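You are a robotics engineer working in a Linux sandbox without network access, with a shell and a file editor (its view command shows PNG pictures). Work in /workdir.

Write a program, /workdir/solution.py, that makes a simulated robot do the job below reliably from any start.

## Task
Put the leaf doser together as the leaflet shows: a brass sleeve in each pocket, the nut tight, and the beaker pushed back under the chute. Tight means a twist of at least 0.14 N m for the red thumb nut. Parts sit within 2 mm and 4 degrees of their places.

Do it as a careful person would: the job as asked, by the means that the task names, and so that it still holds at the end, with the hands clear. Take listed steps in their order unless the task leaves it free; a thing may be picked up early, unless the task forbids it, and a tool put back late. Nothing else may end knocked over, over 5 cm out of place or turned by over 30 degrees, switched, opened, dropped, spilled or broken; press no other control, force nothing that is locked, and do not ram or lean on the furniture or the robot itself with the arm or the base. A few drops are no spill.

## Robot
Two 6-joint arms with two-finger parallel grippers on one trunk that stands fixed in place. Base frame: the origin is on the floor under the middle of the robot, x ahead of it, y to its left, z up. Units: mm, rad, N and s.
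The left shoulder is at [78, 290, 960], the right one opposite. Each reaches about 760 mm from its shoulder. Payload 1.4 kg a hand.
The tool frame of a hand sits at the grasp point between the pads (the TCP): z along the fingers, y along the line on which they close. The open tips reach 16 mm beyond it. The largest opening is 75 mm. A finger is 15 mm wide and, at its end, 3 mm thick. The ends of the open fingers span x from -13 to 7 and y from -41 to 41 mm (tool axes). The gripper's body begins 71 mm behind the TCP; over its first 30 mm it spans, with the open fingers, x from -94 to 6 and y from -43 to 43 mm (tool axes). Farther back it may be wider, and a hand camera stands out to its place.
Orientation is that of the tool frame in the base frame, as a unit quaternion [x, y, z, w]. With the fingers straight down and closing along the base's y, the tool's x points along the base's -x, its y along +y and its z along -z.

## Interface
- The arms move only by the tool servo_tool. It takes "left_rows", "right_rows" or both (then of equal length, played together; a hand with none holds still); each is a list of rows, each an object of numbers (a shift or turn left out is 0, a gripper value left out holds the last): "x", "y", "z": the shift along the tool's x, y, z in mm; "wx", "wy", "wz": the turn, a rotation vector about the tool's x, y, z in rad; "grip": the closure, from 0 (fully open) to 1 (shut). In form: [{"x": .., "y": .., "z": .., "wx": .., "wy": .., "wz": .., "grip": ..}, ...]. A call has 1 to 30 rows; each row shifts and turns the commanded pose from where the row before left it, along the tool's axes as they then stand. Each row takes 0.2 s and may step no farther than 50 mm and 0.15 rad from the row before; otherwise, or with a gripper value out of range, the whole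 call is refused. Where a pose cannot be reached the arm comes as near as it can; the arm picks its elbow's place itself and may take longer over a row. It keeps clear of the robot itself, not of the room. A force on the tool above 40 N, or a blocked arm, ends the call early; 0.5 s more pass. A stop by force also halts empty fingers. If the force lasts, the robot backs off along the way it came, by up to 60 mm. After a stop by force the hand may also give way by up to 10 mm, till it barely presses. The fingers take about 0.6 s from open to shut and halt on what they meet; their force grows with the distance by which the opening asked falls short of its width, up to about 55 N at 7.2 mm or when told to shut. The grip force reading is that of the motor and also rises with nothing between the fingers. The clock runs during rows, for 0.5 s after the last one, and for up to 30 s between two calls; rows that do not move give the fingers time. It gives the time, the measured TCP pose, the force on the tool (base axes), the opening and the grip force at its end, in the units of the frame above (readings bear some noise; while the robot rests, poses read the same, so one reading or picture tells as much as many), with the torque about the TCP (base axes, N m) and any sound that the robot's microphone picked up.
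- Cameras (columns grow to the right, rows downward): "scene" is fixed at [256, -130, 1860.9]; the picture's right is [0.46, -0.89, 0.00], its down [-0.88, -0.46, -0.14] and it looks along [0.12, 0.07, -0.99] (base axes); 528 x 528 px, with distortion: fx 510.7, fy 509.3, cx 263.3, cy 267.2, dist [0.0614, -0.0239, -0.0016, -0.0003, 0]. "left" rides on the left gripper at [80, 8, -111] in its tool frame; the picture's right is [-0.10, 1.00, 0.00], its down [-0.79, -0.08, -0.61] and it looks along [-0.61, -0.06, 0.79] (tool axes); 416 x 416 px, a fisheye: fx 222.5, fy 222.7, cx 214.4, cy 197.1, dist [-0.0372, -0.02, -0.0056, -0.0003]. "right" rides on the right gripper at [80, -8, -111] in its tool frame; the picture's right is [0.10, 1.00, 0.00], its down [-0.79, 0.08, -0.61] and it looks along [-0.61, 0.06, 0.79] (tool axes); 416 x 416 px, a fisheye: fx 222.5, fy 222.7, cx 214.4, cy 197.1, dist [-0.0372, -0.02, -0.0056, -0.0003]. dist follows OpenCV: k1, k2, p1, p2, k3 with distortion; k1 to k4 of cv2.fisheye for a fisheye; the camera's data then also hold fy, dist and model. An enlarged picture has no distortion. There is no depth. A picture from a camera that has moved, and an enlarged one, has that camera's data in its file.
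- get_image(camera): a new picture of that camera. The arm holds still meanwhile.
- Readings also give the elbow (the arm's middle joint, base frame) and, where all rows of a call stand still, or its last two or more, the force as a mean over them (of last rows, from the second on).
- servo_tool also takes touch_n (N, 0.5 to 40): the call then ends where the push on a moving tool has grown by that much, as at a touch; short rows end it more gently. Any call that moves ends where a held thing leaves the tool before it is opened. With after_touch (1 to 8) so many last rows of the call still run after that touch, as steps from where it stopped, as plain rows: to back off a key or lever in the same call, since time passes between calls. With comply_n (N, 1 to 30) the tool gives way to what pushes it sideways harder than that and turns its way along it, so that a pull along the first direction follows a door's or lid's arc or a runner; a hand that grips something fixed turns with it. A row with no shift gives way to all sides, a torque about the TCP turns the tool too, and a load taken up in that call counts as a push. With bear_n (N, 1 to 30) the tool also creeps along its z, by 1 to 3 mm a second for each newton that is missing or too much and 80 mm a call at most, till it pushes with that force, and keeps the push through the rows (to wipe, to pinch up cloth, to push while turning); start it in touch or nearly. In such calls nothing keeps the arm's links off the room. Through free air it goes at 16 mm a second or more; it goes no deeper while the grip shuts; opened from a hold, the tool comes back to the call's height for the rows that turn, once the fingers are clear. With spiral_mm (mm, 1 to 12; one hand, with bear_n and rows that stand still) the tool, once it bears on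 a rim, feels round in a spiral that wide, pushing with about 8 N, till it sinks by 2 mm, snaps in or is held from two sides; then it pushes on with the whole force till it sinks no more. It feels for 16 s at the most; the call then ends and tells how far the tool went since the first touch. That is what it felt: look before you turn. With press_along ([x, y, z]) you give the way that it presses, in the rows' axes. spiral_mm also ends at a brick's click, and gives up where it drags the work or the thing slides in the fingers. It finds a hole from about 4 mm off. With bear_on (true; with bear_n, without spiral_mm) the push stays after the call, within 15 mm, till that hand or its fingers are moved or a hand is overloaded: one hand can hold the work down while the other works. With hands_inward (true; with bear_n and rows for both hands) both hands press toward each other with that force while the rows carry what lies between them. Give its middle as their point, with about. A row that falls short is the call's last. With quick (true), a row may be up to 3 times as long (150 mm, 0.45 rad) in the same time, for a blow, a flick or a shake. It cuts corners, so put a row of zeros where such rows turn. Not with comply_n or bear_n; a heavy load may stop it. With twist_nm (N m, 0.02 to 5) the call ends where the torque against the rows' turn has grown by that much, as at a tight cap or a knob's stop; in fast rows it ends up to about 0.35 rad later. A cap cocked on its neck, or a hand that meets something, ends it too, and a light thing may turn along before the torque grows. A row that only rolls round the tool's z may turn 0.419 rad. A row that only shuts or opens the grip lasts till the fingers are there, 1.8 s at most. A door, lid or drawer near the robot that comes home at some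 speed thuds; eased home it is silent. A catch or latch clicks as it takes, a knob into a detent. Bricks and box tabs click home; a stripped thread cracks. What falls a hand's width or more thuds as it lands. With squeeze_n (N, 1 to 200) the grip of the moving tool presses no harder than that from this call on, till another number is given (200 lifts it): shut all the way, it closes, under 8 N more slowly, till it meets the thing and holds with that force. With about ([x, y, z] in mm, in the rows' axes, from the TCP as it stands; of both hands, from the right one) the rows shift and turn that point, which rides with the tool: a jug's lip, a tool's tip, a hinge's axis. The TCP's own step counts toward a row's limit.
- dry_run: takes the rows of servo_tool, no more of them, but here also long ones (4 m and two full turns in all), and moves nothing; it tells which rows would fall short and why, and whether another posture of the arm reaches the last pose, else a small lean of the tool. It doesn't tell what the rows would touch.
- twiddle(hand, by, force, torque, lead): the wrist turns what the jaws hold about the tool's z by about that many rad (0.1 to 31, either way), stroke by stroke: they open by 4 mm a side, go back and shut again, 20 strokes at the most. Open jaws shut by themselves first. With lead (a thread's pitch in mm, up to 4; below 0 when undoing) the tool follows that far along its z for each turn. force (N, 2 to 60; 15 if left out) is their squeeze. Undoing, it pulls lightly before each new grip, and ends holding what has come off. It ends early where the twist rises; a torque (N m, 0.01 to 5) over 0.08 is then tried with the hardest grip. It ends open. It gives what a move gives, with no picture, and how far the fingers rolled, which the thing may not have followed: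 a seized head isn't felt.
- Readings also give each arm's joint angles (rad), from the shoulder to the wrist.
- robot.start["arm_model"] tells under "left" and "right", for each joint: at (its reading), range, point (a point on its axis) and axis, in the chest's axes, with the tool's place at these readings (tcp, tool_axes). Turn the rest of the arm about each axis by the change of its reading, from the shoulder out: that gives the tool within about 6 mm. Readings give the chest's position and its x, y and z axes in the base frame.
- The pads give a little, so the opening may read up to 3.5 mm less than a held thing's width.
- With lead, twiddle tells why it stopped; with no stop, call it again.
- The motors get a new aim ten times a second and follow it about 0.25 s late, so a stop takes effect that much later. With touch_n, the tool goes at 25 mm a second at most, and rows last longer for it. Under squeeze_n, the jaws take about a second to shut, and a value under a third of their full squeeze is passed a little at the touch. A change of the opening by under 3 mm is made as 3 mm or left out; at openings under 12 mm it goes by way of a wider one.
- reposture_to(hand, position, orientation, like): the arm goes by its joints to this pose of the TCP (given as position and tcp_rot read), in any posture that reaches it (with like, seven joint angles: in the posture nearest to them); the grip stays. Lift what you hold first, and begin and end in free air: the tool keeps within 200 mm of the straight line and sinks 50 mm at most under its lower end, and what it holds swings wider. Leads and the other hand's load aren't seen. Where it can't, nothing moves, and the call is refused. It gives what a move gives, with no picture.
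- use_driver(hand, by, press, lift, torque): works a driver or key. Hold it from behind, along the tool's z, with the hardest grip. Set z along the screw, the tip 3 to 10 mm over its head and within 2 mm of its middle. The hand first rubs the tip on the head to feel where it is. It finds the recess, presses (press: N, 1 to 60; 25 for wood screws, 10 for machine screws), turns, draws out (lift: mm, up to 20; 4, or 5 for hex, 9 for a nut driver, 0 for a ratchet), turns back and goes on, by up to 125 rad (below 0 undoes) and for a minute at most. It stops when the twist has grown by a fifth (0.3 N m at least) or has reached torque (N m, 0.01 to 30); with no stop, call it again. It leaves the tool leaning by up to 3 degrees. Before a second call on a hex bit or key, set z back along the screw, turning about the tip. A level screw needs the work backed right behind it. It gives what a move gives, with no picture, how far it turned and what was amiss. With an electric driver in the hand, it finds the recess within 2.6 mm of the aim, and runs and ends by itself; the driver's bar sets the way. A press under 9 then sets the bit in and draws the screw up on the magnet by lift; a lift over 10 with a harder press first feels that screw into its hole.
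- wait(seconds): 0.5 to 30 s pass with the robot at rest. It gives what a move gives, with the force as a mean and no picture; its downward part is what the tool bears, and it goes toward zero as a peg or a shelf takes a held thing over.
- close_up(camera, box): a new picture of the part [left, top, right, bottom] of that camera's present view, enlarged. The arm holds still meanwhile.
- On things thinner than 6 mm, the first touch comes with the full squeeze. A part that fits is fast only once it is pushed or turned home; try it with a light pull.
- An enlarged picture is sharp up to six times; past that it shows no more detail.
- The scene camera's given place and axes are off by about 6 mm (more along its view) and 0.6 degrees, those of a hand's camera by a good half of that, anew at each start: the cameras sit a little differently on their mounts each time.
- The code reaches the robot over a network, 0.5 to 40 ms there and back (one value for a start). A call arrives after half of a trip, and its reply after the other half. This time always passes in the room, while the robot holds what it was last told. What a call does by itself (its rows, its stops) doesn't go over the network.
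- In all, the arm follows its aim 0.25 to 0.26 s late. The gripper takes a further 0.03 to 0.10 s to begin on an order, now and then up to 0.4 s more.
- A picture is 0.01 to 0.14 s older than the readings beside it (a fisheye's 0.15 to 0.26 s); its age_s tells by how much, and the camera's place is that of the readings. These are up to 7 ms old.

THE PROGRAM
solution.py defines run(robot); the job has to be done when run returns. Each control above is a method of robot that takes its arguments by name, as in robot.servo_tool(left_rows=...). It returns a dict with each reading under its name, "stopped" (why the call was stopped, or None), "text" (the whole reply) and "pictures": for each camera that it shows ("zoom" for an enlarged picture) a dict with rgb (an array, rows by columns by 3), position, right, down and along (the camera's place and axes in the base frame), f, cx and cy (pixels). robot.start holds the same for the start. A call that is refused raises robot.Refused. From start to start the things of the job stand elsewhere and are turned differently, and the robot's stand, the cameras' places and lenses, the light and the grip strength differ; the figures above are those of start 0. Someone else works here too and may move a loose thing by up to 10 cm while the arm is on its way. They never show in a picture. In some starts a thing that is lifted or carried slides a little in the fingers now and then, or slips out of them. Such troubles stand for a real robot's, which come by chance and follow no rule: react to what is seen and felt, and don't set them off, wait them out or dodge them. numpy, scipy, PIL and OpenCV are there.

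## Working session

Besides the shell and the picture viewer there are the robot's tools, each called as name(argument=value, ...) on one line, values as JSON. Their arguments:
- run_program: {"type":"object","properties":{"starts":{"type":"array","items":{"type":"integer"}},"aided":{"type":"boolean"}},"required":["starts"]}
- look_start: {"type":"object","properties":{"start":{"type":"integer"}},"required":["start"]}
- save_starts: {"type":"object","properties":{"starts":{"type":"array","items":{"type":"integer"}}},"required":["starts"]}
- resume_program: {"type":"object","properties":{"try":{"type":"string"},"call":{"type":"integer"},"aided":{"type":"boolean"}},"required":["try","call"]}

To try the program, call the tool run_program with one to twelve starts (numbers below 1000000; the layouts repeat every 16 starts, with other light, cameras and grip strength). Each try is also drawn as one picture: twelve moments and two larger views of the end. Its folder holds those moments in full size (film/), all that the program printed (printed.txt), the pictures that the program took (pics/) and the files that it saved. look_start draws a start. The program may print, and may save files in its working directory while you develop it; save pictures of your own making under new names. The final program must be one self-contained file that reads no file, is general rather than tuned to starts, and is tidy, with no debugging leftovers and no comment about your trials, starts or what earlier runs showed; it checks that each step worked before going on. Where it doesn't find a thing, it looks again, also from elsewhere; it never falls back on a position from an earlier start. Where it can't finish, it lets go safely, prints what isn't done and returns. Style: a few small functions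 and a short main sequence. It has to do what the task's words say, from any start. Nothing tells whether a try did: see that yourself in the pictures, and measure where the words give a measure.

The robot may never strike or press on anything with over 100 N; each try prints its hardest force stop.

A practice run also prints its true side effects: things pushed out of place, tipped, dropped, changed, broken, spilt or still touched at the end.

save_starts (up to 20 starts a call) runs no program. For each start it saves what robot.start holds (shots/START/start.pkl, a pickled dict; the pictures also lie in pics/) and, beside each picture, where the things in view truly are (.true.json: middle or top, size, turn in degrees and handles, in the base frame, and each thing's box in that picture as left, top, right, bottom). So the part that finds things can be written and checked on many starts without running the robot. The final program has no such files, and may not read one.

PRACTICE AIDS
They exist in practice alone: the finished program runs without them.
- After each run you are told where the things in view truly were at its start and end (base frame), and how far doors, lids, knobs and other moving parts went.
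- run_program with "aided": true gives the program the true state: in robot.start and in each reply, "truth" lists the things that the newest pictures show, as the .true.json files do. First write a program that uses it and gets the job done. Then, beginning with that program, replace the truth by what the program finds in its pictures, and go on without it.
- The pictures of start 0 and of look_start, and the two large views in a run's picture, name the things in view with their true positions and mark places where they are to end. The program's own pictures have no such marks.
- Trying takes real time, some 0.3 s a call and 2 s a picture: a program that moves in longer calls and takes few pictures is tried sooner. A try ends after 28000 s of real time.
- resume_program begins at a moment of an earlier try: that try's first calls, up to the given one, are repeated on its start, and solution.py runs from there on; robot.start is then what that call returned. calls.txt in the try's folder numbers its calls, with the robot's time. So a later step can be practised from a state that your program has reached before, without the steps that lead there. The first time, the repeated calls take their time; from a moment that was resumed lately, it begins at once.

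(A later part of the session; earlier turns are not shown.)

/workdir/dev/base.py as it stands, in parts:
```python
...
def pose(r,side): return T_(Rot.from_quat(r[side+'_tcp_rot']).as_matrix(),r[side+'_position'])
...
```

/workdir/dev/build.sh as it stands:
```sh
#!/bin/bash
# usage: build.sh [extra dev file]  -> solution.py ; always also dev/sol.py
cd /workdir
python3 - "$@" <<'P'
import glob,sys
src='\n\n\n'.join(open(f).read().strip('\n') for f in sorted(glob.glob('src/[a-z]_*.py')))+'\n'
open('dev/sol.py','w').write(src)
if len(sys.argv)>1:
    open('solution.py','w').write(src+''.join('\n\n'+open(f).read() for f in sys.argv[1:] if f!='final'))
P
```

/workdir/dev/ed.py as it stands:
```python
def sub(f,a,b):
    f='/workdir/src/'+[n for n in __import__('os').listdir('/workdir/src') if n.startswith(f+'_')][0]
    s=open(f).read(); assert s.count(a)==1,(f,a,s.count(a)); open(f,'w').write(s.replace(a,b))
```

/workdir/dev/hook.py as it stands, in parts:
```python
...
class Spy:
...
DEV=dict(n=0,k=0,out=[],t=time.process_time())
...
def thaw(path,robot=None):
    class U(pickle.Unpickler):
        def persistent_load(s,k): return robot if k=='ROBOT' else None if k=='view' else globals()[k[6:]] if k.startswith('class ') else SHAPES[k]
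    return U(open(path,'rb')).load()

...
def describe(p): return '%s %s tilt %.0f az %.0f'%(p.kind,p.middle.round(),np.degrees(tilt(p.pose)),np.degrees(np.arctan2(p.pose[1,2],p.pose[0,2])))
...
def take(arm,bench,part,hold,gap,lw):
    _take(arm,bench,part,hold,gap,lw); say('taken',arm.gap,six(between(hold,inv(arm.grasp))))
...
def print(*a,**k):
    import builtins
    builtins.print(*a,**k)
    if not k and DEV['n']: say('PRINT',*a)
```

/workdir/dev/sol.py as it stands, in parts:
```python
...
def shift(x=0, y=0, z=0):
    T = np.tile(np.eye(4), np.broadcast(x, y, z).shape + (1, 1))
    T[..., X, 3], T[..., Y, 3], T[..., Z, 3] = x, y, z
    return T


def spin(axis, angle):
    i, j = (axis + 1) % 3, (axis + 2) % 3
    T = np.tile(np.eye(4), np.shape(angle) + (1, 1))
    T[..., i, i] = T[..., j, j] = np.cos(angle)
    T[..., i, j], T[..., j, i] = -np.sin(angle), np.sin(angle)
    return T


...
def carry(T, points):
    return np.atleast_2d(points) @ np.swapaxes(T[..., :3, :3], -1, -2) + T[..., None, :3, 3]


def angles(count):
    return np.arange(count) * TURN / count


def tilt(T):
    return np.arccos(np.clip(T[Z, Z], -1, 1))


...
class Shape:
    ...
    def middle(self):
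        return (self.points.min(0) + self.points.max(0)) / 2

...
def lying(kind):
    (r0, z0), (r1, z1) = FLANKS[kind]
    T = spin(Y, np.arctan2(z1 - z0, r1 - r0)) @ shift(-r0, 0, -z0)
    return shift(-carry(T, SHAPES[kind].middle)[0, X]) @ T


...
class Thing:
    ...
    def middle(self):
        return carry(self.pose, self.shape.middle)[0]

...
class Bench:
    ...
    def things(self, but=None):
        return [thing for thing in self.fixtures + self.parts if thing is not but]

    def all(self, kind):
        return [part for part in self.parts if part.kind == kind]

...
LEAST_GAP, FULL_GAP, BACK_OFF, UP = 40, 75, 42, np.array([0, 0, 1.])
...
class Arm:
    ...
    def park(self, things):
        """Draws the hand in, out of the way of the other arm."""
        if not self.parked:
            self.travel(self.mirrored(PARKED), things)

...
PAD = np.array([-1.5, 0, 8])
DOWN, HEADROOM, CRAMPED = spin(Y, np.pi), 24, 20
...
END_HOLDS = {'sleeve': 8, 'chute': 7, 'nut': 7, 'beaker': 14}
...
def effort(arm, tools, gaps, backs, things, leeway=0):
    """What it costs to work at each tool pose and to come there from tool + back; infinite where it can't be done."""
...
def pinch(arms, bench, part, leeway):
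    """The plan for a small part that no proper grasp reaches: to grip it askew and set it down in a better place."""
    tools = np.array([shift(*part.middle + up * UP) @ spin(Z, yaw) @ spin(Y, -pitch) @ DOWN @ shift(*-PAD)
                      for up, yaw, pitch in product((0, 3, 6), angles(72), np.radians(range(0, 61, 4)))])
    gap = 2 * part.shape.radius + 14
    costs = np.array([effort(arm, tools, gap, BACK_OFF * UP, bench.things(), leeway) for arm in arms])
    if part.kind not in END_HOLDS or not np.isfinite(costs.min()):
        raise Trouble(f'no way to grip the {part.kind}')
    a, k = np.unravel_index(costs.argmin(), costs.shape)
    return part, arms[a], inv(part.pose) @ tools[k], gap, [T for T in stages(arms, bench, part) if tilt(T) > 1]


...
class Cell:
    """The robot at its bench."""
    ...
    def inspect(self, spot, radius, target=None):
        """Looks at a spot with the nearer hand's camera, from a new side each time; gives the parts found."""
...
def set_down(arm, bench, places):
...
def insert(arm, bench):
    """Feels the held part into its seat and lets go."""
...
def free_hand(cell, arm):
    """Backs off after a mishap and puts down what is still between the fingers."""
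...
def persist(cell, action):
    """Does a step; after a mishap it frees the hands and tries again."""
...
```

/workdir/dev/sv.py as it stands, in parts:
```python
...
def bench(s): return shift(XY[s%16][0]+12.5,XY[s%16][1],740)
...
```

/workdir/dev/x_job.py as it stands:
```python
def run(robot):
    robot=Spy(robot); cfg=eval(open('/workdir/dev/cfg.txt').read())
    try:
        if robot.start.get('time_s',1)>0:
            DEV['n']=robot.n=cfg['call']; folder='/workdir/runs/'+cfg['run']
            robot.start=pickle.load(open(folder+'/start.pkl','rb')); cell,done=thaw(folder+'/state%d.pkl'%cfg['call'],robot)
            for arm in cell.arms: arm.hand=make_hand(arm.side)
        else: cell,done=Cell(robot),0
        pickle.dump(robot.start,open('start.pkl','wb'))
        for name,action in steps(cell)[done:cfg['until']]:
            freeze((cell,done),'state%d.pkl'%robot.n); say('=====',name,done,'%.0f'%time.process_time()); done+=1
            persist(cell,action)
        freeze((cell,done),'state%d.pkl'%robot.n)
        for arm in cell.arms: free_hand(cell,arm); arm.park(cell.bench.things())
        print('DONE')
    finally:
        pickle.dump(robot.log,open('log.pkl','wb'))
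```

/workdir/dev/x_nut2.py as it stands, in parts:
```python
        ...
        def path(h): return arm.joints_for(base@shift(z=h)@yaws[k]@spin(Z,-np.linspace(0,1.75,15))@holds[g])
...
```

run_program(starts=[138,130,134,140,132])

```text
start 138: the program crashed; ended at 109 s after 39 calls; force stops 0; side effects: none; picture: runs/037_start138/film.png
truly, at the start (base frame, mm): copper chute middle [500.0, 113.0, 759.0], turned 172.0 degrees; dosing wheel middle [691.0, 175.0, 761.0], turned -51.0 degrees; brass dosing sleeve middle [511.0, 174.0, 755.0], turned 148.0 degrees; brass dosing sleeve middle [542.0, 224.0, 755.0], turned -7.0 degrees; brass dosing sleeve middle [618.0, 346.0, 745.0], turned 142.0 degrees; brass dosing sleeve middle [525.0, 356.0, 745.0], turned 64.0 degrees; brass dosing sleeve middle [549.0, 275.0, 755.0], turned -94.0 degrees; wheel cover middle [647.0, -231.0, 754.0], turned -98.0 degrees; steel hopper middle [665.0, -350.0, 797.0], turned -90.0 degrees; hopper lid middle [511.0, -403.0, 754.0], turned 68.0 degrees; catch beaker middle [521.0, -260.0, 761.0], turned -90.0 degrees; red thumb nut middle [764.0, -360.0, 745.0], turned -82.0 degrees
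truly, at the end (base frame, mm): copper chute middle [500.0, 113.0, 759.0], turned 172.0 degrees; dosing wheel middle [691.0, 175.0, 761.0], turned -51.0 degrees; brass dosing sleeve middle [511.0, 174.0, 755.0], turned 148.0 degrees; brass dosing sleeve middle [542.0, 224.0, 755.0], turned -7.0 degrees; brass dosing sleeve middle [618.0, 346.0, 745.0], turned 142.0 degrees; brass dosing sleeve middle [525.0, 356.0, 745.0], turned 64.0 degrees; brass dosing sleeve middle [549.0, 275.0, 755.0], turned -94.0 degrees; wheel cover middle [647.0, -231.0, 754.0], turned -98.0 degrees; steel hopper middle [665.0, -350.0, 797.0], turned -90.0 degrees; hopper lid middle [511.0, -403.0, 754.0], turned 68.0 degrees; catch beaker middle [521.0, -260.0, 761.0], turned -90.0 degrees; red thumb nut middle [764.0, -360.0, 745.0], turned -82.0 degrees; leaf doser leaflet middle [914.0, -195.0, 863.0], turned -81.0 degrees; doser stand middle [605.0, -60.0, 824.0], turned -90.0 degrees
   no way to grip the nut
Traceback (most recent call last):
  File "solution.py", line 1775, in run
    part,arm,hold,gap,stops=pinch(cell.arms,B,found[0],0)
                            ~~~~~^^^^^^^^^^^^^^^^^^^^^^^^
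  File "solution.py", line 1153, in pinch
    raise Trouble(f'no way to grip the {part.kind}')
<run_path>.Trouble: no way to grip the nut

During handling of the above exception, another exception occurred:

Traceback (most recent call last):
  File "solution.py", line 1781, in run
    print('  ',t); free_hand(cell,arm)
                                  ^^^
UnboundLocalError: cannot access local variable 'arm' where it is not associated with a value

start 130: the program ran to its end; ended at 193 s after 62 calls; force stops 0; side effects: none; picture: runs/037_start130/film.png
truly, at the start (base frame, mm): copper chute middle [390.0, 225.0, 759.0], turned -90.0 degrees; dosing wheel middle [499.0, 262.0, 761.0], turned -73.0 degrees; brass dosing sleeve middle [377.0, 310.0, 755.0], turned 40.0 degrees; brass dosing sleeve middle [396.0, 396.0, 755.0], turned 35.0 degrees; brass dosing sleeve middle [603.0, 397.0, 745.0], turned 81.0 degrees; brass dosing sleeve middle [510.0, 474.0, 745.0], turned -165.0 degrees; brass dosing sleeve middle [434.0, 484.0, 744.0], turned 178.0 degrees; wheel cover middle [540.0, -109.0, 754.0], turned -114.0 degrees; steel hopper middle [533.0, -324.0, 762.0], turned 9.0 degrees; hopper lid middle [336.0, -261.0, 752.0], turned -132.0 degrees; catch beaker middle [334.0, -92.0, 758.0], turned 52.0 degrees; red thumb nut middle [408.0, -120.0, 756.0], turned -53.0 degrees; doser stand middle [455.0, 90.0, 824.0], turned -90.0 degrees; doser board middle [465.0, 90.0, 745.0], turned -90.0 degrees
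truly, at the end (base frame, mm): copper chute middle [390.0, 225.0, 759.0], turned -90.0 degrees; dosing wheel middle [499.0, 262.0, 761.0], turned -73.0 degrees; brass dosing sleeve middle [377.0, 310.0, 755.0], turned 40.0 degrees; brass dosing sleeve middle [396.0, 396.0, 755.0], turned 35.0 degrees; brass dosing sleeve middle [603.0, 397.0, 745.0], turned 81.0 degrees; brass dosing sleeve middle [348.0, 530.0, 745.0], turned -120.0 degrees; brass dosing sleeve middle [434.0, 484.0, 744.0], turned 178.0 degrees; wheel cover middle [540.0, -109.0, 754.0], turned -114.0 degrees; steel hopper middle [533.0, -324.0, 762.0], turned 9.0 degrees; hopper lid middle [336.0, -261.0, 752.0], turned -132.0 degrees; catch beaker middle [334.0, -92.0, 758.0], turned 52.0 degrees; red thumb nut middle [408.0, -120.0, 756.0], turned -53.0 degrees
45 PINCH sleeve [497. 469. 745.] tilt 0 az 36 pitch 40 skew 0
  gap 28.6 skew now 0
  set sleeve [338. 527. 745.] tilt 90 az 150 -> ['sleeve [340. 522. 744.] tilt 92 az 150', 'sleeve [427. 477. 744.] tilt 91 az 87']

start 134: the program ran to its end; ended at 159 s after 53 calls; force stops 0; side effects: none; picture: runs/037_start134/film.png
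truly, at the start (base frame, mm): copper chute middle [440.0, 175.0, 759.0], turned -90.0 degrees; dosing wheel middle [625.0, 200.0, 761.0], turned -170.0 degrees; brass dosing sleeve middle [515.0, 204.0, 755.0], turned -55.0 degrees; brass dosing sleeve middle [481.0, 295.0, 755.0], turned 135.0 degrees; brass dosing sleeve middle [548.0, 434.0, 745.0], turned -71.0 degrees; brass dosing sleeve middle [436.0, 460.0, 745.0], turned 6.0 degrees; brass dosing sleeve middle [603.0, 346.0, 755.0], turned 3.0 degrees; wheel cover middle [547.0, -132.0, 754.0], turned -98.0 degrees; steel hopper middle [572.0, -286.0, 797.0], turned 70.0 degrees; hopper lid middle [431.0, -315.0, 754.0], turned 62.0 degrees; catch beaker middle [383.0, -156.0, 758.0], turned 143.0 degrees; red thumb nut middle [355.0, -77.0, 745.0], turned 87.0 degrees; doser stand middle [505.0, 40.0, 824.0], turned -90.0 degrees; doser board middle [515.0, 40.0, 745.0], turned -90.0 degrees
truly, at the end (base frame, mm): copper chute middle [440.0, 175.0, 759.0], turned -90.0 degrees; dosing wheel middle [625.0, 200.0, 761.0], turned -170.0 degrees; brass dosing sleeve middle [515.0, 204.0, 755.0], turned -55.0 degrees; brass dosing sleeve middle [481.0, 295.0, 755.0], turned 135.0 degrees; brass dosing sleeve middle [548.0, 434.0, 745.0], turned -71.0 degrees; brass dosing sleeve middle [436.0, 460.0, 745.0], turned 6.0 degrees; brass dosing sleeve middle [603.0, 346.0, 755.0], turned 3.0 degrees; wheel cover middle [547.0, -132.0, 754.0], turned -98.0 degrees; steel hopper middle [572.0, -286.0, 797.0], turned 70.0 degrees; hopper lid middle [431.0, -315.0, 754.0], turned 62.0 degrees; catch beaker middle [383.0, -156.0, 758.0], turned 143.0 degrees; red thumb nut middle [398.0, -422.0, 745.0],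 turned 89.0 degrees
38 PINCH nut [356. -86. 744.] tilt 91 az 179 pitch 24 skew 1
  gap 28.5 skew now 0
  set nut [ 400. -427.  745.] tilt 90 az 180 -> ['nut [ 398. -429.  745.] tilt 91 az 180']

start 140: the program ran to its end; ended at 192 s after 58 calls; force stops 0; side effects: none; picture: runs/037_start140/film.png
truly, at the start (base frame, mm): copper chute middle [352.0, 333.0, 744.0], turned 82.0 degrees; dosing wheel middle [550.0, 240.0, 761.0], turned -90.0 degrees; brass dosing sleeve middle [442.0, 230.0, 755.0], turned -76.0 degrees; brass dosing sleeve middle [481.0, 445.0, 745.0], turned -171.0 degrees; brass dosing sleeve middle [614.0, 429.0, 745.0], turned -44.0 degrees; brass dosing sleeve middle [538.0, 353.0, 755.0], turned 116.0 degrees; brass dosing sleeve middle [615.0, 344.0, 755.0], turned 119.0 degrees; wheel cover middle [547.0, -132.0, 754.0], turned -98.0 degrees; steel hopper middle [601.0, -374.0, 762.0], turned -103.0 degrees; hopper lid middle [390.0, -289.0, 754.0], turned 36.0 degrees; catch beaker middle [405.0, -150.0, 761.0], turned -122.0 degrees; red thumb nut middle [423.0, -70.0, 756.0], turned -15.0 degrees; doser stand middle [505.0, 40.0, 824.0], turned -90.0 degrees; doser board middle [515.0, 40.0, 745.0], turned -90.0 degrees
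truly, at the end (base frame, mm): copper chute middle [394.0, 441.0, 746.0], turned 58.0 degrees; dosing wheel middle [550.0, 240.0, 761.0], turned -90.0 degrees; brass dosing sleeve middle [442.0, 230.0, 755.0], turned -76.0 degrees; brass dosing sleeve middle [481.0, 445.0, 745.0], turned -171.0 degrees; brass dosing sleeve middle [614.0, 429.0, 745.0], turned -44.0 degrees; brass dosing sleeve middle [538.0, 353.0, 755.0], turned 116.0 degrees; brass dosing sleeve middle [615.0, 344.0, 755.0], turned 119.0 degrees; wheel cover middle [547.0, -132.0, 754.0], turned -98.0 degrees; steel hopper middle [601.0, -374.0, 762.0], turned -103.0 degrees; hopper lid middle [390.0, -289.0, 754.0], turned 36.0 degrees; catch beaker middle [405.0, -150.0, 761.0], turned -122.0 degrees; red thumb nut middle [423.0, -70.0, 756.0], turned -15.0 degrees
43 PINCH chute [361. 344. 747.] tilt 90 az 179 pitch 12 skew 1
  gap 26.7 skew now 0
  set chute [408. 459. 745.] tilt 86 az 135 -> ['chute [404. 451. 747.] tilt 87 az 144', 'sleeve [626. 354. 755.] tilt 0 az -10']

start 132: the program ran to its end; ended at 250 s after 73 calls; force stops 0; side effects: none; picture: runs/037_start132/film.png
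truly, at the start (base frame, mm): copper chute middle [410.0, 254.0, 759.0], turned -33.0 degrees; dosing wheel middle [550.0, 240.0, 761.0], turned -90.0 degrees; brass dosing sleeve middle [356.0, 310.0, 744.0], turned -81.0 degrees; brass dosing sleeve middle [555.0, 426.0, 745.0], turned -146.0 degrees; brass dosing sleeve middle [628.0, 333.0, 755.0], turned -137.0 degrees; brass dosing sleeve middle [668.0, 410.0, 744.0], turned 118.0 degrees; brass dosing sleeve middle [426.0, 385.0, 755.0], turned 114.0 degrees; wheel cover middle [547.0, -132.0, 754.0], turned -98.0 degrees; steel hopper middle [574.0, -291.0, 797.0], turned -149.0 degrees; hopper lid middle [399.0, -328.0, 753.0], turned -28.0 degrees; catch beaker middle [404.0, -190.0, 761.0], turned -118.0 degrees; red thumb nut middle [416.0, -102.0, 756.0], turned 97.0 degrees; doser stand middle [505.0, 40.0, 824.0], turned -90.0 degrees; doser board middle [515.0, 40.0, 745.0], turned -90.0 degrees
truly, at the end (base frame, mm): copper chute middle [410.0, 254.0, 759.0], turned -33.0 degrees; dosing wheel middle [550.0, 240.0, 761.0], turned -90.0 degrees; brass dosing sleeve middle [401.0, 476.0, 745.0], turned -91.0 degrees; brass dosing sleeve middle [555.0, 426.0, 745.0], turned -146.0 degrees; brass dosing sleeve middle [628.0, 333.0, 755.0], turned -137.0 degrees; brass dosing sleeve middle [465.0, 304.0, 755.0], turned 33.0 degrees; brass dosing sleeve middle [426.0, 385.0, 755.0], turned 114.0 degrees; wheel cover middle [547.0, -132.0, 754.0], turned -98.0 degrees; steel hopper middle [574.0, -291.0, 797.0], turned -149.0 degrees; hopper lid middle [399.0, -328.0, 753.0], turned -28.0 degrees; catch beaker middle [404.0, -190.0, 761.0], turned -118.0 degrees; red thumb nut middle [416.0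, -102.0, 756.0], turned 97.0 degrees
41 PINCH sleeve [363. 312. 744.] tilt 91 az 10 pitch 20 skew 0
  gap 28.1 skew now 0
  set sleeve [404. 480. 745.] tilt 90 az 0 -> ['sleeve [406. 480. 744.] tilt 90 az -0']
57 PINCH sleeve [672. 412. 744.] tilt 90 az 26 pitch 44 skew 16
  gap 28.1 skew now 12
  set sleeve [464. 300. 755.] tilt 90 az -45 -> ['sleeve [472. 306. 754.] tilt 91 az 121']
```

```bash
cd /workdir; export OMP_NUM_THREADS=1; cat > dev/t_env2.py <<'E'
import sys; a=sys.argv[1:]
exec(open('/workdir/dev/sol.py').read()); exec(open('/workdir/dev/hook.py').read())
cell,done=thaw('/workdir/runs/035_start116/state163.pkl'); B=cell.bench; arm=cell.arms[0]; arm.errors[:]=0; things=[B.table]
def reach(kind,T,lw,ups,backs):
    lo,hi=620,800
    while hi-lo>3:
        d=(lo+hi)/2; part=Thing(kind,shift(60+d,300,730)@T)
        tools=np.array([shift(*part.middle+up*UP)@spin(Z,yaw)@shift(-b)@spin(Y,-p)@DOWN@shift(*-PAD) for up,b,yaw,p in product(ups,backs,angles(72)[np.r_[-4:5]],np.radians(range(44,66,2)))])
        if np.isfinite(effort(arm,tools,2*part.shape.radius+14,BACK_OFF*UP,things+[part],lw).min()): lo=d
        else: hi=d
    return int(lo)
for kind in END_HOLDS:
  for lw in (0,1.8,3):
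    print(kind,lw,[[reach(kind,spin(Z,t)@lying(kind),lw,u,b) for t in (0,.8,1.57)] for u,b in (((0,3,6),(0,)),((0,6),(0,5)),((0,8),(0,7)))],flush=True)
E
python3 dev/t_env2.py; python3 dev/t_env.py nut hopper wheel lid
```

```text
sleeve 0 [[707, 707, 707], [710, 710, 710], [712, 712, 712]]
sleeve 1.8 [[707, 707, 707], [712, 712, 712], [715, 715, 715]]
sleeve 3 [[707, 707, 707], [712, 712, 712], [721, 721, 721]]
chute 0 [[707, 707, 707], [710, 710, 710], [712, 712, 712]]
chute 1.8 [[707, 707, 707], [712, 712, 712], [715, 715, 715]]
chute 3 [[707, 707, 707], [712, 712, 712], [721, 721, 721]]
nut 0 [[707, 707, 707], [710, 710, 710], [712, 712, 712]]
nut 1.8 [[707, 707, 707], [712, 712, 712], [715, 715, 715]]
nut 3 [[707, 707, 707], [712, 712, 712], [721, 721, 721]]
beaker 0 [[712, 712, 712], [718, 718, 718], [718, 718, 718]]
beaker 1.8 [[712, 712, 712], [718, 718, 718], [726, 726, 726]]
beaker 3 [[715, 715, 715], [718, 718, 718], [726, 726, 726]]
nut [710, 723, 727, 710, 703, 716, 701, 679, 708, 708]
hopper [745, 723, 736, 721, 727, 721, 778, 797, 797, 797]
wheel [725]
lid [710]
```

```bash
cd /workdir; python3 - <<'E'
import sys; sys.path.insert(0,'dev')
from ed import sub
sub('f','''    tools = np.array([shift(*part.middle + up * UP) @ spin(Z, yaw) @ spin(Y, -pitch) @ DOWN @ shift(*-PAD)
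                      for up, yaw, pitch in product((0, 3, 6), angles(72), np.radians(range(0, 61, 4)))])
    gap = 2 * part.shape.radius + 14
    costs = np.array([effort(arm, tools, gap, BACK_OFF * UP, bench.things(), leeway) for arm in arms])
''','''    up, back, yaw, pitch = np.array(list(product((0, 4, 8), (0, 7), angles(72), np.radians([0, 20, *range(40, 61, 2)])))).T
    tools = shift(*part.middle) @ spin(Z, yaw) @ shift(-back, 0, up) @ spin(Y, -pitch) @ DOWN @ shift(*-PAD)
    gap = 2 * part.shape.radius + 14
    costs = np.array([effort(arm, tools, gap, BACK_OFF * UP, bench.things(), leeway) for arm in arms]) + up + back
''')
E
cat > dev/x_pinch.py <<'E'
_effort=effort
def effort(arm,tools,*a):
    c=_effort(arm,tools,*a)
    if DEV.get('force') is not None:
        part,skew,up=DEV['force']; s=np.degrees(np.arcsin(abs(tools[:,:3,1]@part.pose[:3,2]))); off=carry(tools,PAD)[:,0]-part.middle
        c=c+10*abs(s-skew)+20*abs(norm(off,axis=1)-up)+100*abs(tools[:,2,2]+.62)
    return c
def run(robot):
    robot=Spy(robot)
    try:
        cell=Cell(robot); persist(cell,cell.get_ready); B=cell.bench
        todo=[p for p in B.parts if p.kind in END_HOLDS and 1<tilt(p.pose)<2.2][:2]
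        for k,(skew,up) in enumerate([(30,10.6),(45,10.6),(62,8),(45,0)]):
            part=todo[k%len(todo)]; part=min(B.all(part.kind),key=lambda p:norm(p.middle-part.middle)); kind=part.kind
            found=[p for p in cell.inspect(part.middle,125,part) if p.kind==kind]
            if not found: continue
            part=todo[k%len(todo)]=found[0]; far=part.middle[0]>720
            try:
                DEV['force']=None if far else (part,skew,up)
                try: part,arm,hold,gap,stops=pinch(cell.arms,B,part,1.2*k*far)
                finally: DEV['force']=None
                skew=np.degrees(np.arcsin(abs(hold[2,1]))); print(robot.n,'PINCH',describe(part),'pitch %.0f'%np.degrees(np.arccos(-(part.pose@hold)[2,2])),'skew %.0f'%skew,(carry(part.pose@hold,PAD)[0]-part.middle).round())
                try: take(arm,B,part,hold,gap,1.2*k*far)
                finally: print('  gap',arm.gap,'skew now %.0f'%np.degrees(np.arcsin(abs(arm.grasp[1,2]))) if arm.held else None)
                set_down(arm,B,stops)
            except Trouble as t:
                print('  ',t)
                for arm in cell.arms: free_hand(cell,arm)
            print('  set',describe(part))
        for arm in cell.arms: arm.park(B.things())
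    finally:
        pickle.dump(robot.log,open('log.pkl','wb'))
E
dev/build.sh dev/hook.py dev/x_pinch.py
```

```text
(no output)
```

run_program(starts=[138,130,134,140])

```text
start 138: the program crashed; ended at 116 s after 42 calls; force stops 0; side effects: none; picture: runs/038_start138/film.png
truly, at the start (base frame, mm): copper chute middle [500.0, 113.0, 759.0], turned 172.0 degrees; dosing wheel middle [691.0, 175.0, 761.0], turned -51.0 degrees; brass dosing sleeve middle [511.0, 174.0, 755.0], turned 148.0 degrees; brass dosing sleeve middle [542.0, 224.0, 755.0], turned -7.0 degrees; brass dosing sleeve middle [618.0, 346.0, 745.0], turned 142.0 degrees; brass dosing sleeve middle [525.0, 356.0, 745.0], turned 64.0 degrees; brass dosing sleeve middle [549.0, 275.0, 755.0], turned -94.0 degrees; wheel cover middle [647.0, -231.0, 754.0], turned -98.0 degrees; steel hopper middle [665.0, -350.0, 797.0], turned -90.0 degrees; hopper lid middle [511.0, -403.0, 754.0], turned 68.0 degrees; catch beaker middle [521.0, -260.0, 761.0], turned -90.0 degrees; red thumb nut middle [764.0, -360.0, 745.0], turned -82.0 degrees
truly, at the end (base frame, mm): copper chute middle [500.0, 113.0, 759.0], turned 172.0 degrees; dosing wheel middle [691.0, 175.0, 761.0], turned -51.0 degrees; brass dosing sleeve middle [511.0, 174.0, 755.0], turned 148.0 degrees; brass dosing sleeve middle [542.0, 224.0, 755.0], turned -7.0 degrees; brass dosing sleeve middle [618.0, 346.0, 745.0], turned 142.0 degrees; brass dosing sleeve middle [525.0, 356.0, 745.0], turned 64.0 degrees; brass dosing sleeve middle [549.0, 275.0, 755.0], turned -94.0 degrees; wheel cover middle [647.0, -231.0, 754.0], turned -98.0 degrees; steel hopper middle [665.0, -350.0, 797.0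], turned -90.0 degrees; hopper lid middle [511.0, -403.0, 754.0], turned 68.0 degrees; catch beaker middle [521.0, -260.0, 761.0], turned -90.0 degrees; red thumb nut middle [764.0, -360.0, 745.0], turned -82.0 degrees; doser stand middle [605.0, -60.0, 824.0], turned -90.0 degrees; doser board middle [615.0, -60.0, 745.0], turned -90.0 degrees; leaf doser leaflet middle [914.0, -195.0, 863.0], turned -81.0 degrees
   no way to grip the nut
  set nut [ 771. -359.  745.] tilt 89 az 8
Traceback (most recent call last):
  File "solution.py", line 1780, in run
    part=todo[k%len(todo)]; part=min(B.all(part.kind),key=lambda p:norm(p.middle-part.middle)); kind=part.kind
                                 ~~~^^^^^^^^^^^^^^^^^^^^^^^^^^^^^^^^^^^^^^^^^^^^^^^^^^^^^^^^^^
ValueError: min() iterable argument is empty

start 130: the program ran to its end; ended at 307 s after 99 calls; force stops 0; side effects: none; picture: runs/038_start130/film.png
truly, at the start (base frame, mm): copper chute middle [390.0, 225.0, 759.0], turned -90.0 degrees; dosing wheel middle [499.0, 262.0, 761.0], turned -73.0 degrees; brass dosing sleeve middle [377.0, 310.0, 755.0], turned 40.0 degrees; brass dosing sleeve middle [396.0, 396.0, 755.0], turned 35.0 degrees; brass dosing sleeve middle [603.0, 397.0, 745.0], turned 81.0 degrees; brass dosing sleeve middle [510.0, 474.0, 745.0], turned -165.0 degrees; brass dosing sleeve middle [434.0, 484.0, 744.0], turned 178.0 degrees; wheel cover middle [540.0, -109.0, 754.0], turned -114.0 degrees; steel hopper middle [533.0, -324.0, 762.0], turned 9.0 degrees; hopper lid middle [336.0, -261.0, 752.0], turned -132.0 degrees; catch beaker middle [334.0, -92.0, 758.0], turned 52.0 degrees; red thumb nut middle [408.0, -120.0, 756.0], turned -53.0 degrees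; doser stand middle [455.0, 90.0, 824.0], turned -90.0 degrees; doser board middle [465.0, 90.0, 745.0], turned -90.0 degrees
truly, at the end (base frame, mm): copper chute middle [390.0, 225.0, 759.0], turned -90.0 degrees; dosing wheel middle [499.0, 262.0, 761.0], turned -73.0 degrees; brass dosing sleeve middle [377.0, 310.0, 755.0], turned 40.0 degrees; brass dosing sleeve middle [396.0, 396.0, 755.0], turned 35.0 degrees; brass dosing sleeve middle [603.0, 397.0, 745.0], turned 81.0 degrees; brass dosing sleeve middle [510.0, 474.0, 745.0], turned -165.0 degrees; brass dosing sleeve middle [374.0, 564.0, 745.0], turned -75.0 degrees; wheel cover middle [540.0, -109.0, 754.0], turned -114.0 degrees; steel hopper middle [533.0, -324.0, 762.0], turned 9.0 degrees; hopper lid middle [336.0, -261.0, 752.0], turned -132.0 degrees; catch beaker middle [334.0, -92.0, 758.0], turned 52.0 degrees; red thumb nut middle [408.0, -120.0, 756.0], turned -53.0 degrees
42 PINCH sleeve [426. 482. 744.] tilt 90 az 87 pitch 48 skew 32 [-4. -6.  8.]
  gap 27.9 skew now 32
   the sleeve is not in the fingers
  set sleeve [338. 527. 745.] tilt 90 az 105
58 PINCH sleeve [335. 540. 744.] tilt 90 az 76 pitch 52 skew 46 [-6. -4.  8.]
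  gap 0.0 skew now 46
   the sleeve is not in the fingers
  set sleeve [328. 538. 745.] tilt 0 az 0
71 PINCH sleeve [414. 570. 744.] tilt 90 az 41 pitch 52 skew 61 [0. 0. 8.]
  gap 37.4 skew now 62
  set sleeve [338. 527. 745.] tilt 90 az 135
85 PINCH sleeve [339. 518. 744.] tilt 91 az 162 pitch 52 skew 43 [-0.  0.  0.]
  gap 39.4 skew now 43
  set sleeve [368. 557. 745.] tilt 90 az -165

start 134: the program ran to its end; ended at 296 s after 96 calls; force stops 0; side effects: none; picture: runs/038_start134/film.png
truly, at the start (base frame, mm): copper chute middle [440.0, 175.0, 759.0], turned -90.0 degrees; dosing wheel middle [625.0, 200.0, 761.0], turned -170.0 degrees; brass dosing sleeve middle [515.0, 204.0, 755.0], turned -55.0 degrees; brass dosing sleeve middle [481.0, 295.0, 755.0], turned 135.0 degrees; brass dosing sleeve middle [548.0, 434.0, 745.0], turned -71.0 degrees; brass dosing sleeve middle [436.0, 460.0, 745.0], turned 6.0 degrees; brass dosing sleeve middle [603.0, 346.0, 755.0], turned 3.0 degrees; wheel cover middle [547.0, -132.0, 754.0], turned -98.0 degrees; steel hopper middle [572.0, -286.0, 797.0], turned 70.0 degrees; hopper lid middle [431.0, -315.0, 754.0], turned 62.0 degrees; catch beaker middle [383.0, -156.0, 758.0], turned 143.0 degrees; red thumb nut middle [355.0, -77.0, 745.0], turned 87.0 degrees; doser stand middle [505.0, 40.0, 824.0], turned -90.0 degrees; doser board middle [515.0, 40.0, 745.0], turned -90.0 degrees
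truly, at the end (base frame, mm): copper chute middle [440.0, 175.0, 759.0], turned -90.0 degrees; dosing wheel middle [625.0, 200.0, 761.0], turned -170.0 degrees; brass dosing sleeve middle [515.0, 204.0, 755.0], turned -55.0 degrees; brass dosing sleeve middle [481.0, 295.0, 755.0], turned 135.0 degrees; brass dosing sleeve middle [548.0, 434.0, 745.0], turned -71.0 degrees; brass dosing sleeve middle [436.0, 460.0, 745.0], turned 6.0 degrees; brass dosing sleeve middle [603.0, 346.0, 755.0], turned 3.0 degrees; wheel cover middle [547.0, -132.0, 754.0], turned -98.0 degrees; steel hopper middle [572.0, -286.0, 797.0], turned 70.0 degrees; hopper lid middle [431.0, -315.0, 754.0], turned 62.0 degrees; catch beaker middle [383.0, -156.0, 758.0], turned 143.0 degrees; red thumb nut middle [402.0, -418.0, 745.0], turned 60.0 degrees
40 PINCH nut [354. -83. 745.] tilt 90 az 178 pitch 52 skew 28 [-6.  4.  8.]
  gap 31.2 skew now 27
  set nut [ 430. -427.  745.] tilt 90 az 150
54 PINCH nut [ 427. -429.  745.] tilt 91 az 151 pitch 52 skew 44 [-7. -2.  8.]
  gap 0.0 skew now 44
   the nut is not in the fingers
  set nut [ 425. -432.  746.] tilt 0 az 0
65 PINCH nut [ 528. -397.  745.] tilt 90 az 90 pitch 52 skew 60 [0. 0. 8.]
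  gap 31.5 skew now 60
   the nut is not in the fingers
  set nut [ 430. -427.  745.] tilt 90 az 15
82 PINCH nut [ 433. -430.  745.] tilt 89 az 44 pitch 52 skew 44 [-0.  0. -0.]
  gap 42.2 skew now 44
  set nut [ 400. -427.  745.] tilt 90 az -30

start 140: the program ran to its end; ended at 321 s after 102 calls; force stops 0; side effects: none; picture: runs/038_start140/film.png
truly, at the start (base frame, mm): copper chute middle [352.0, 333.0, 744.0], turned 82.0 degrees; dosing wheel middle [550.0, 240.0, 761.0], turned -90.0 degrees; brass dosing sleeve middle [442.0, 230.0, 755.0], turned -76.0 degrees; brass dosing sleeve middle [481.0, 445.0, 745.0], turned -171.0 degrees; brass dosing sleeve middle [614.0, 429.0, 745.0], turned -44.0 degrees; brass dosing sleeve middle [538.0, 353.0, 755.0], turned 116.0 degrees; brass dosing sleeve middle [615.0, 344.0, 755.0], turned 119.0 degrees; wheel cover middle [547.0, -132.0, 754.0], turned -98.0 degrees; steel hopper middle [601.0, -374.0, 762.0], turned -103.0 degrees; hopper lid middle [390.0, -289.0, 754.0], turned 36.0 degrees; catch beaker middle [405.0, -150.0, 761.0], turned -122.0 degrees; red thumb nut middle [423.0, -70.0, 756.0], turned -15.0 degrees; doser stand middle [505.0, 40.0, 824.0], turned -90.0 degrees; doser board middle [515.0, 40.0, 745.0], turned -90.0 degrees
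truly, at the end (base frame, mm): copper chute middle [404.0, 486.0, 746.0], turned 21.0 degrees; dosing wheel middle [550.0, 240.0, 761.0], turned -90.0 degrees; brass dosing sleeve middle [442.0, 230.0, 755.0], turned -76.0 degrees; brass dosing sleeve middle [481.0, 445.0, 745.0], turned -171.0 degrees; brass dosing sleeve middle [614.0, 429.0, 745.0], turned -44.0 degrees; brass dosing sleeve middle [538.0, 353.0, 755.0], turned 116.0 degrees; brass dosing sleeve middle [615.0, 344.0, 755.0], turned 119.0 degrees; wheel cover middle [547.0, -132.0, 754.0], turned -98.0 degrees; steel hopper middle [601.0, -374.0, 762.0], turned -103.0 degrees; hopper lid middle [390.0, -289.0, 754.0], turned 36.0 degrees; catch beaker middle [405.0, -150.0, 761.0], turned -122.0 degrees; red thumb nut middle [423.0, -70.0, 756.0], turned -15.0 degrees
43 PINCH chute [364. 344. 747.] tilt 89 az 178 pitch 52 skew 28 [-6.  4.  8.]
  gap 33.5 skew now 28
   the chute is not in the fingers
  set chute [408. 459. 745.] tilt 86 az -90
58 PINCH chute [401. 468. 747.] tilt 86 az -109 pitch 52 skew 46 [-6. -3.  8.]
  gap 32.6 skew now 46
   the chute is not in the fingers
  set chute [408. 489. 745.] tilt 86 az -75
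73 PINCH chute [405. 509. 746.] tilt 84 az -106 pitch 52 skew 64 [ 0. -0.  8.]
  gap 37.8 skew now 63
   the chute is not in the fingers
  set chute [408. 459. 745.] tilt 86 az -60
88 PINCH chute [417. 459. 746.] tilt 84 az -32 pitch 52 skew 47 [0. 0. 0.]
  gap 46.9 skew now 47
  set chute [408. 489. 745.] tilt 86 az 15
```

```bash
cd /workdir; python3 - <<'E'
import sys; sys.path.insert(0,'dev')
from ed import sub
sub('f','''    up, back, yaw, pitch = np.array(list(product((0, 4, 8), (0, 7), angles(72), np.radians([0, 20, *range(40, 61, 2)])))).T
    tools = shift(*part.middle) @ spin(Z, yaw) @ shift(-back, 0, up) @ spin(Y, -pitch) @ DOWN @ shift(*-PAD)
''','''    up, yaw, pitch = np.array(list(product((0, 4, 8), angles(72), np.radians([0, 20, *range(40, 61)])))).T
    tools = shift(*part.middle) @ shift(z=up) @ spin(Z, yaw) @ spin(Y, -pitch) @ DOWN @ shift(*-PAD)
''')
sub('f',"for arm in arms]) + up + back","for arm in arms]) + up")
E
dev/build.sh dev/hook.py dev/x_job.py
```

```text
(no output)
```

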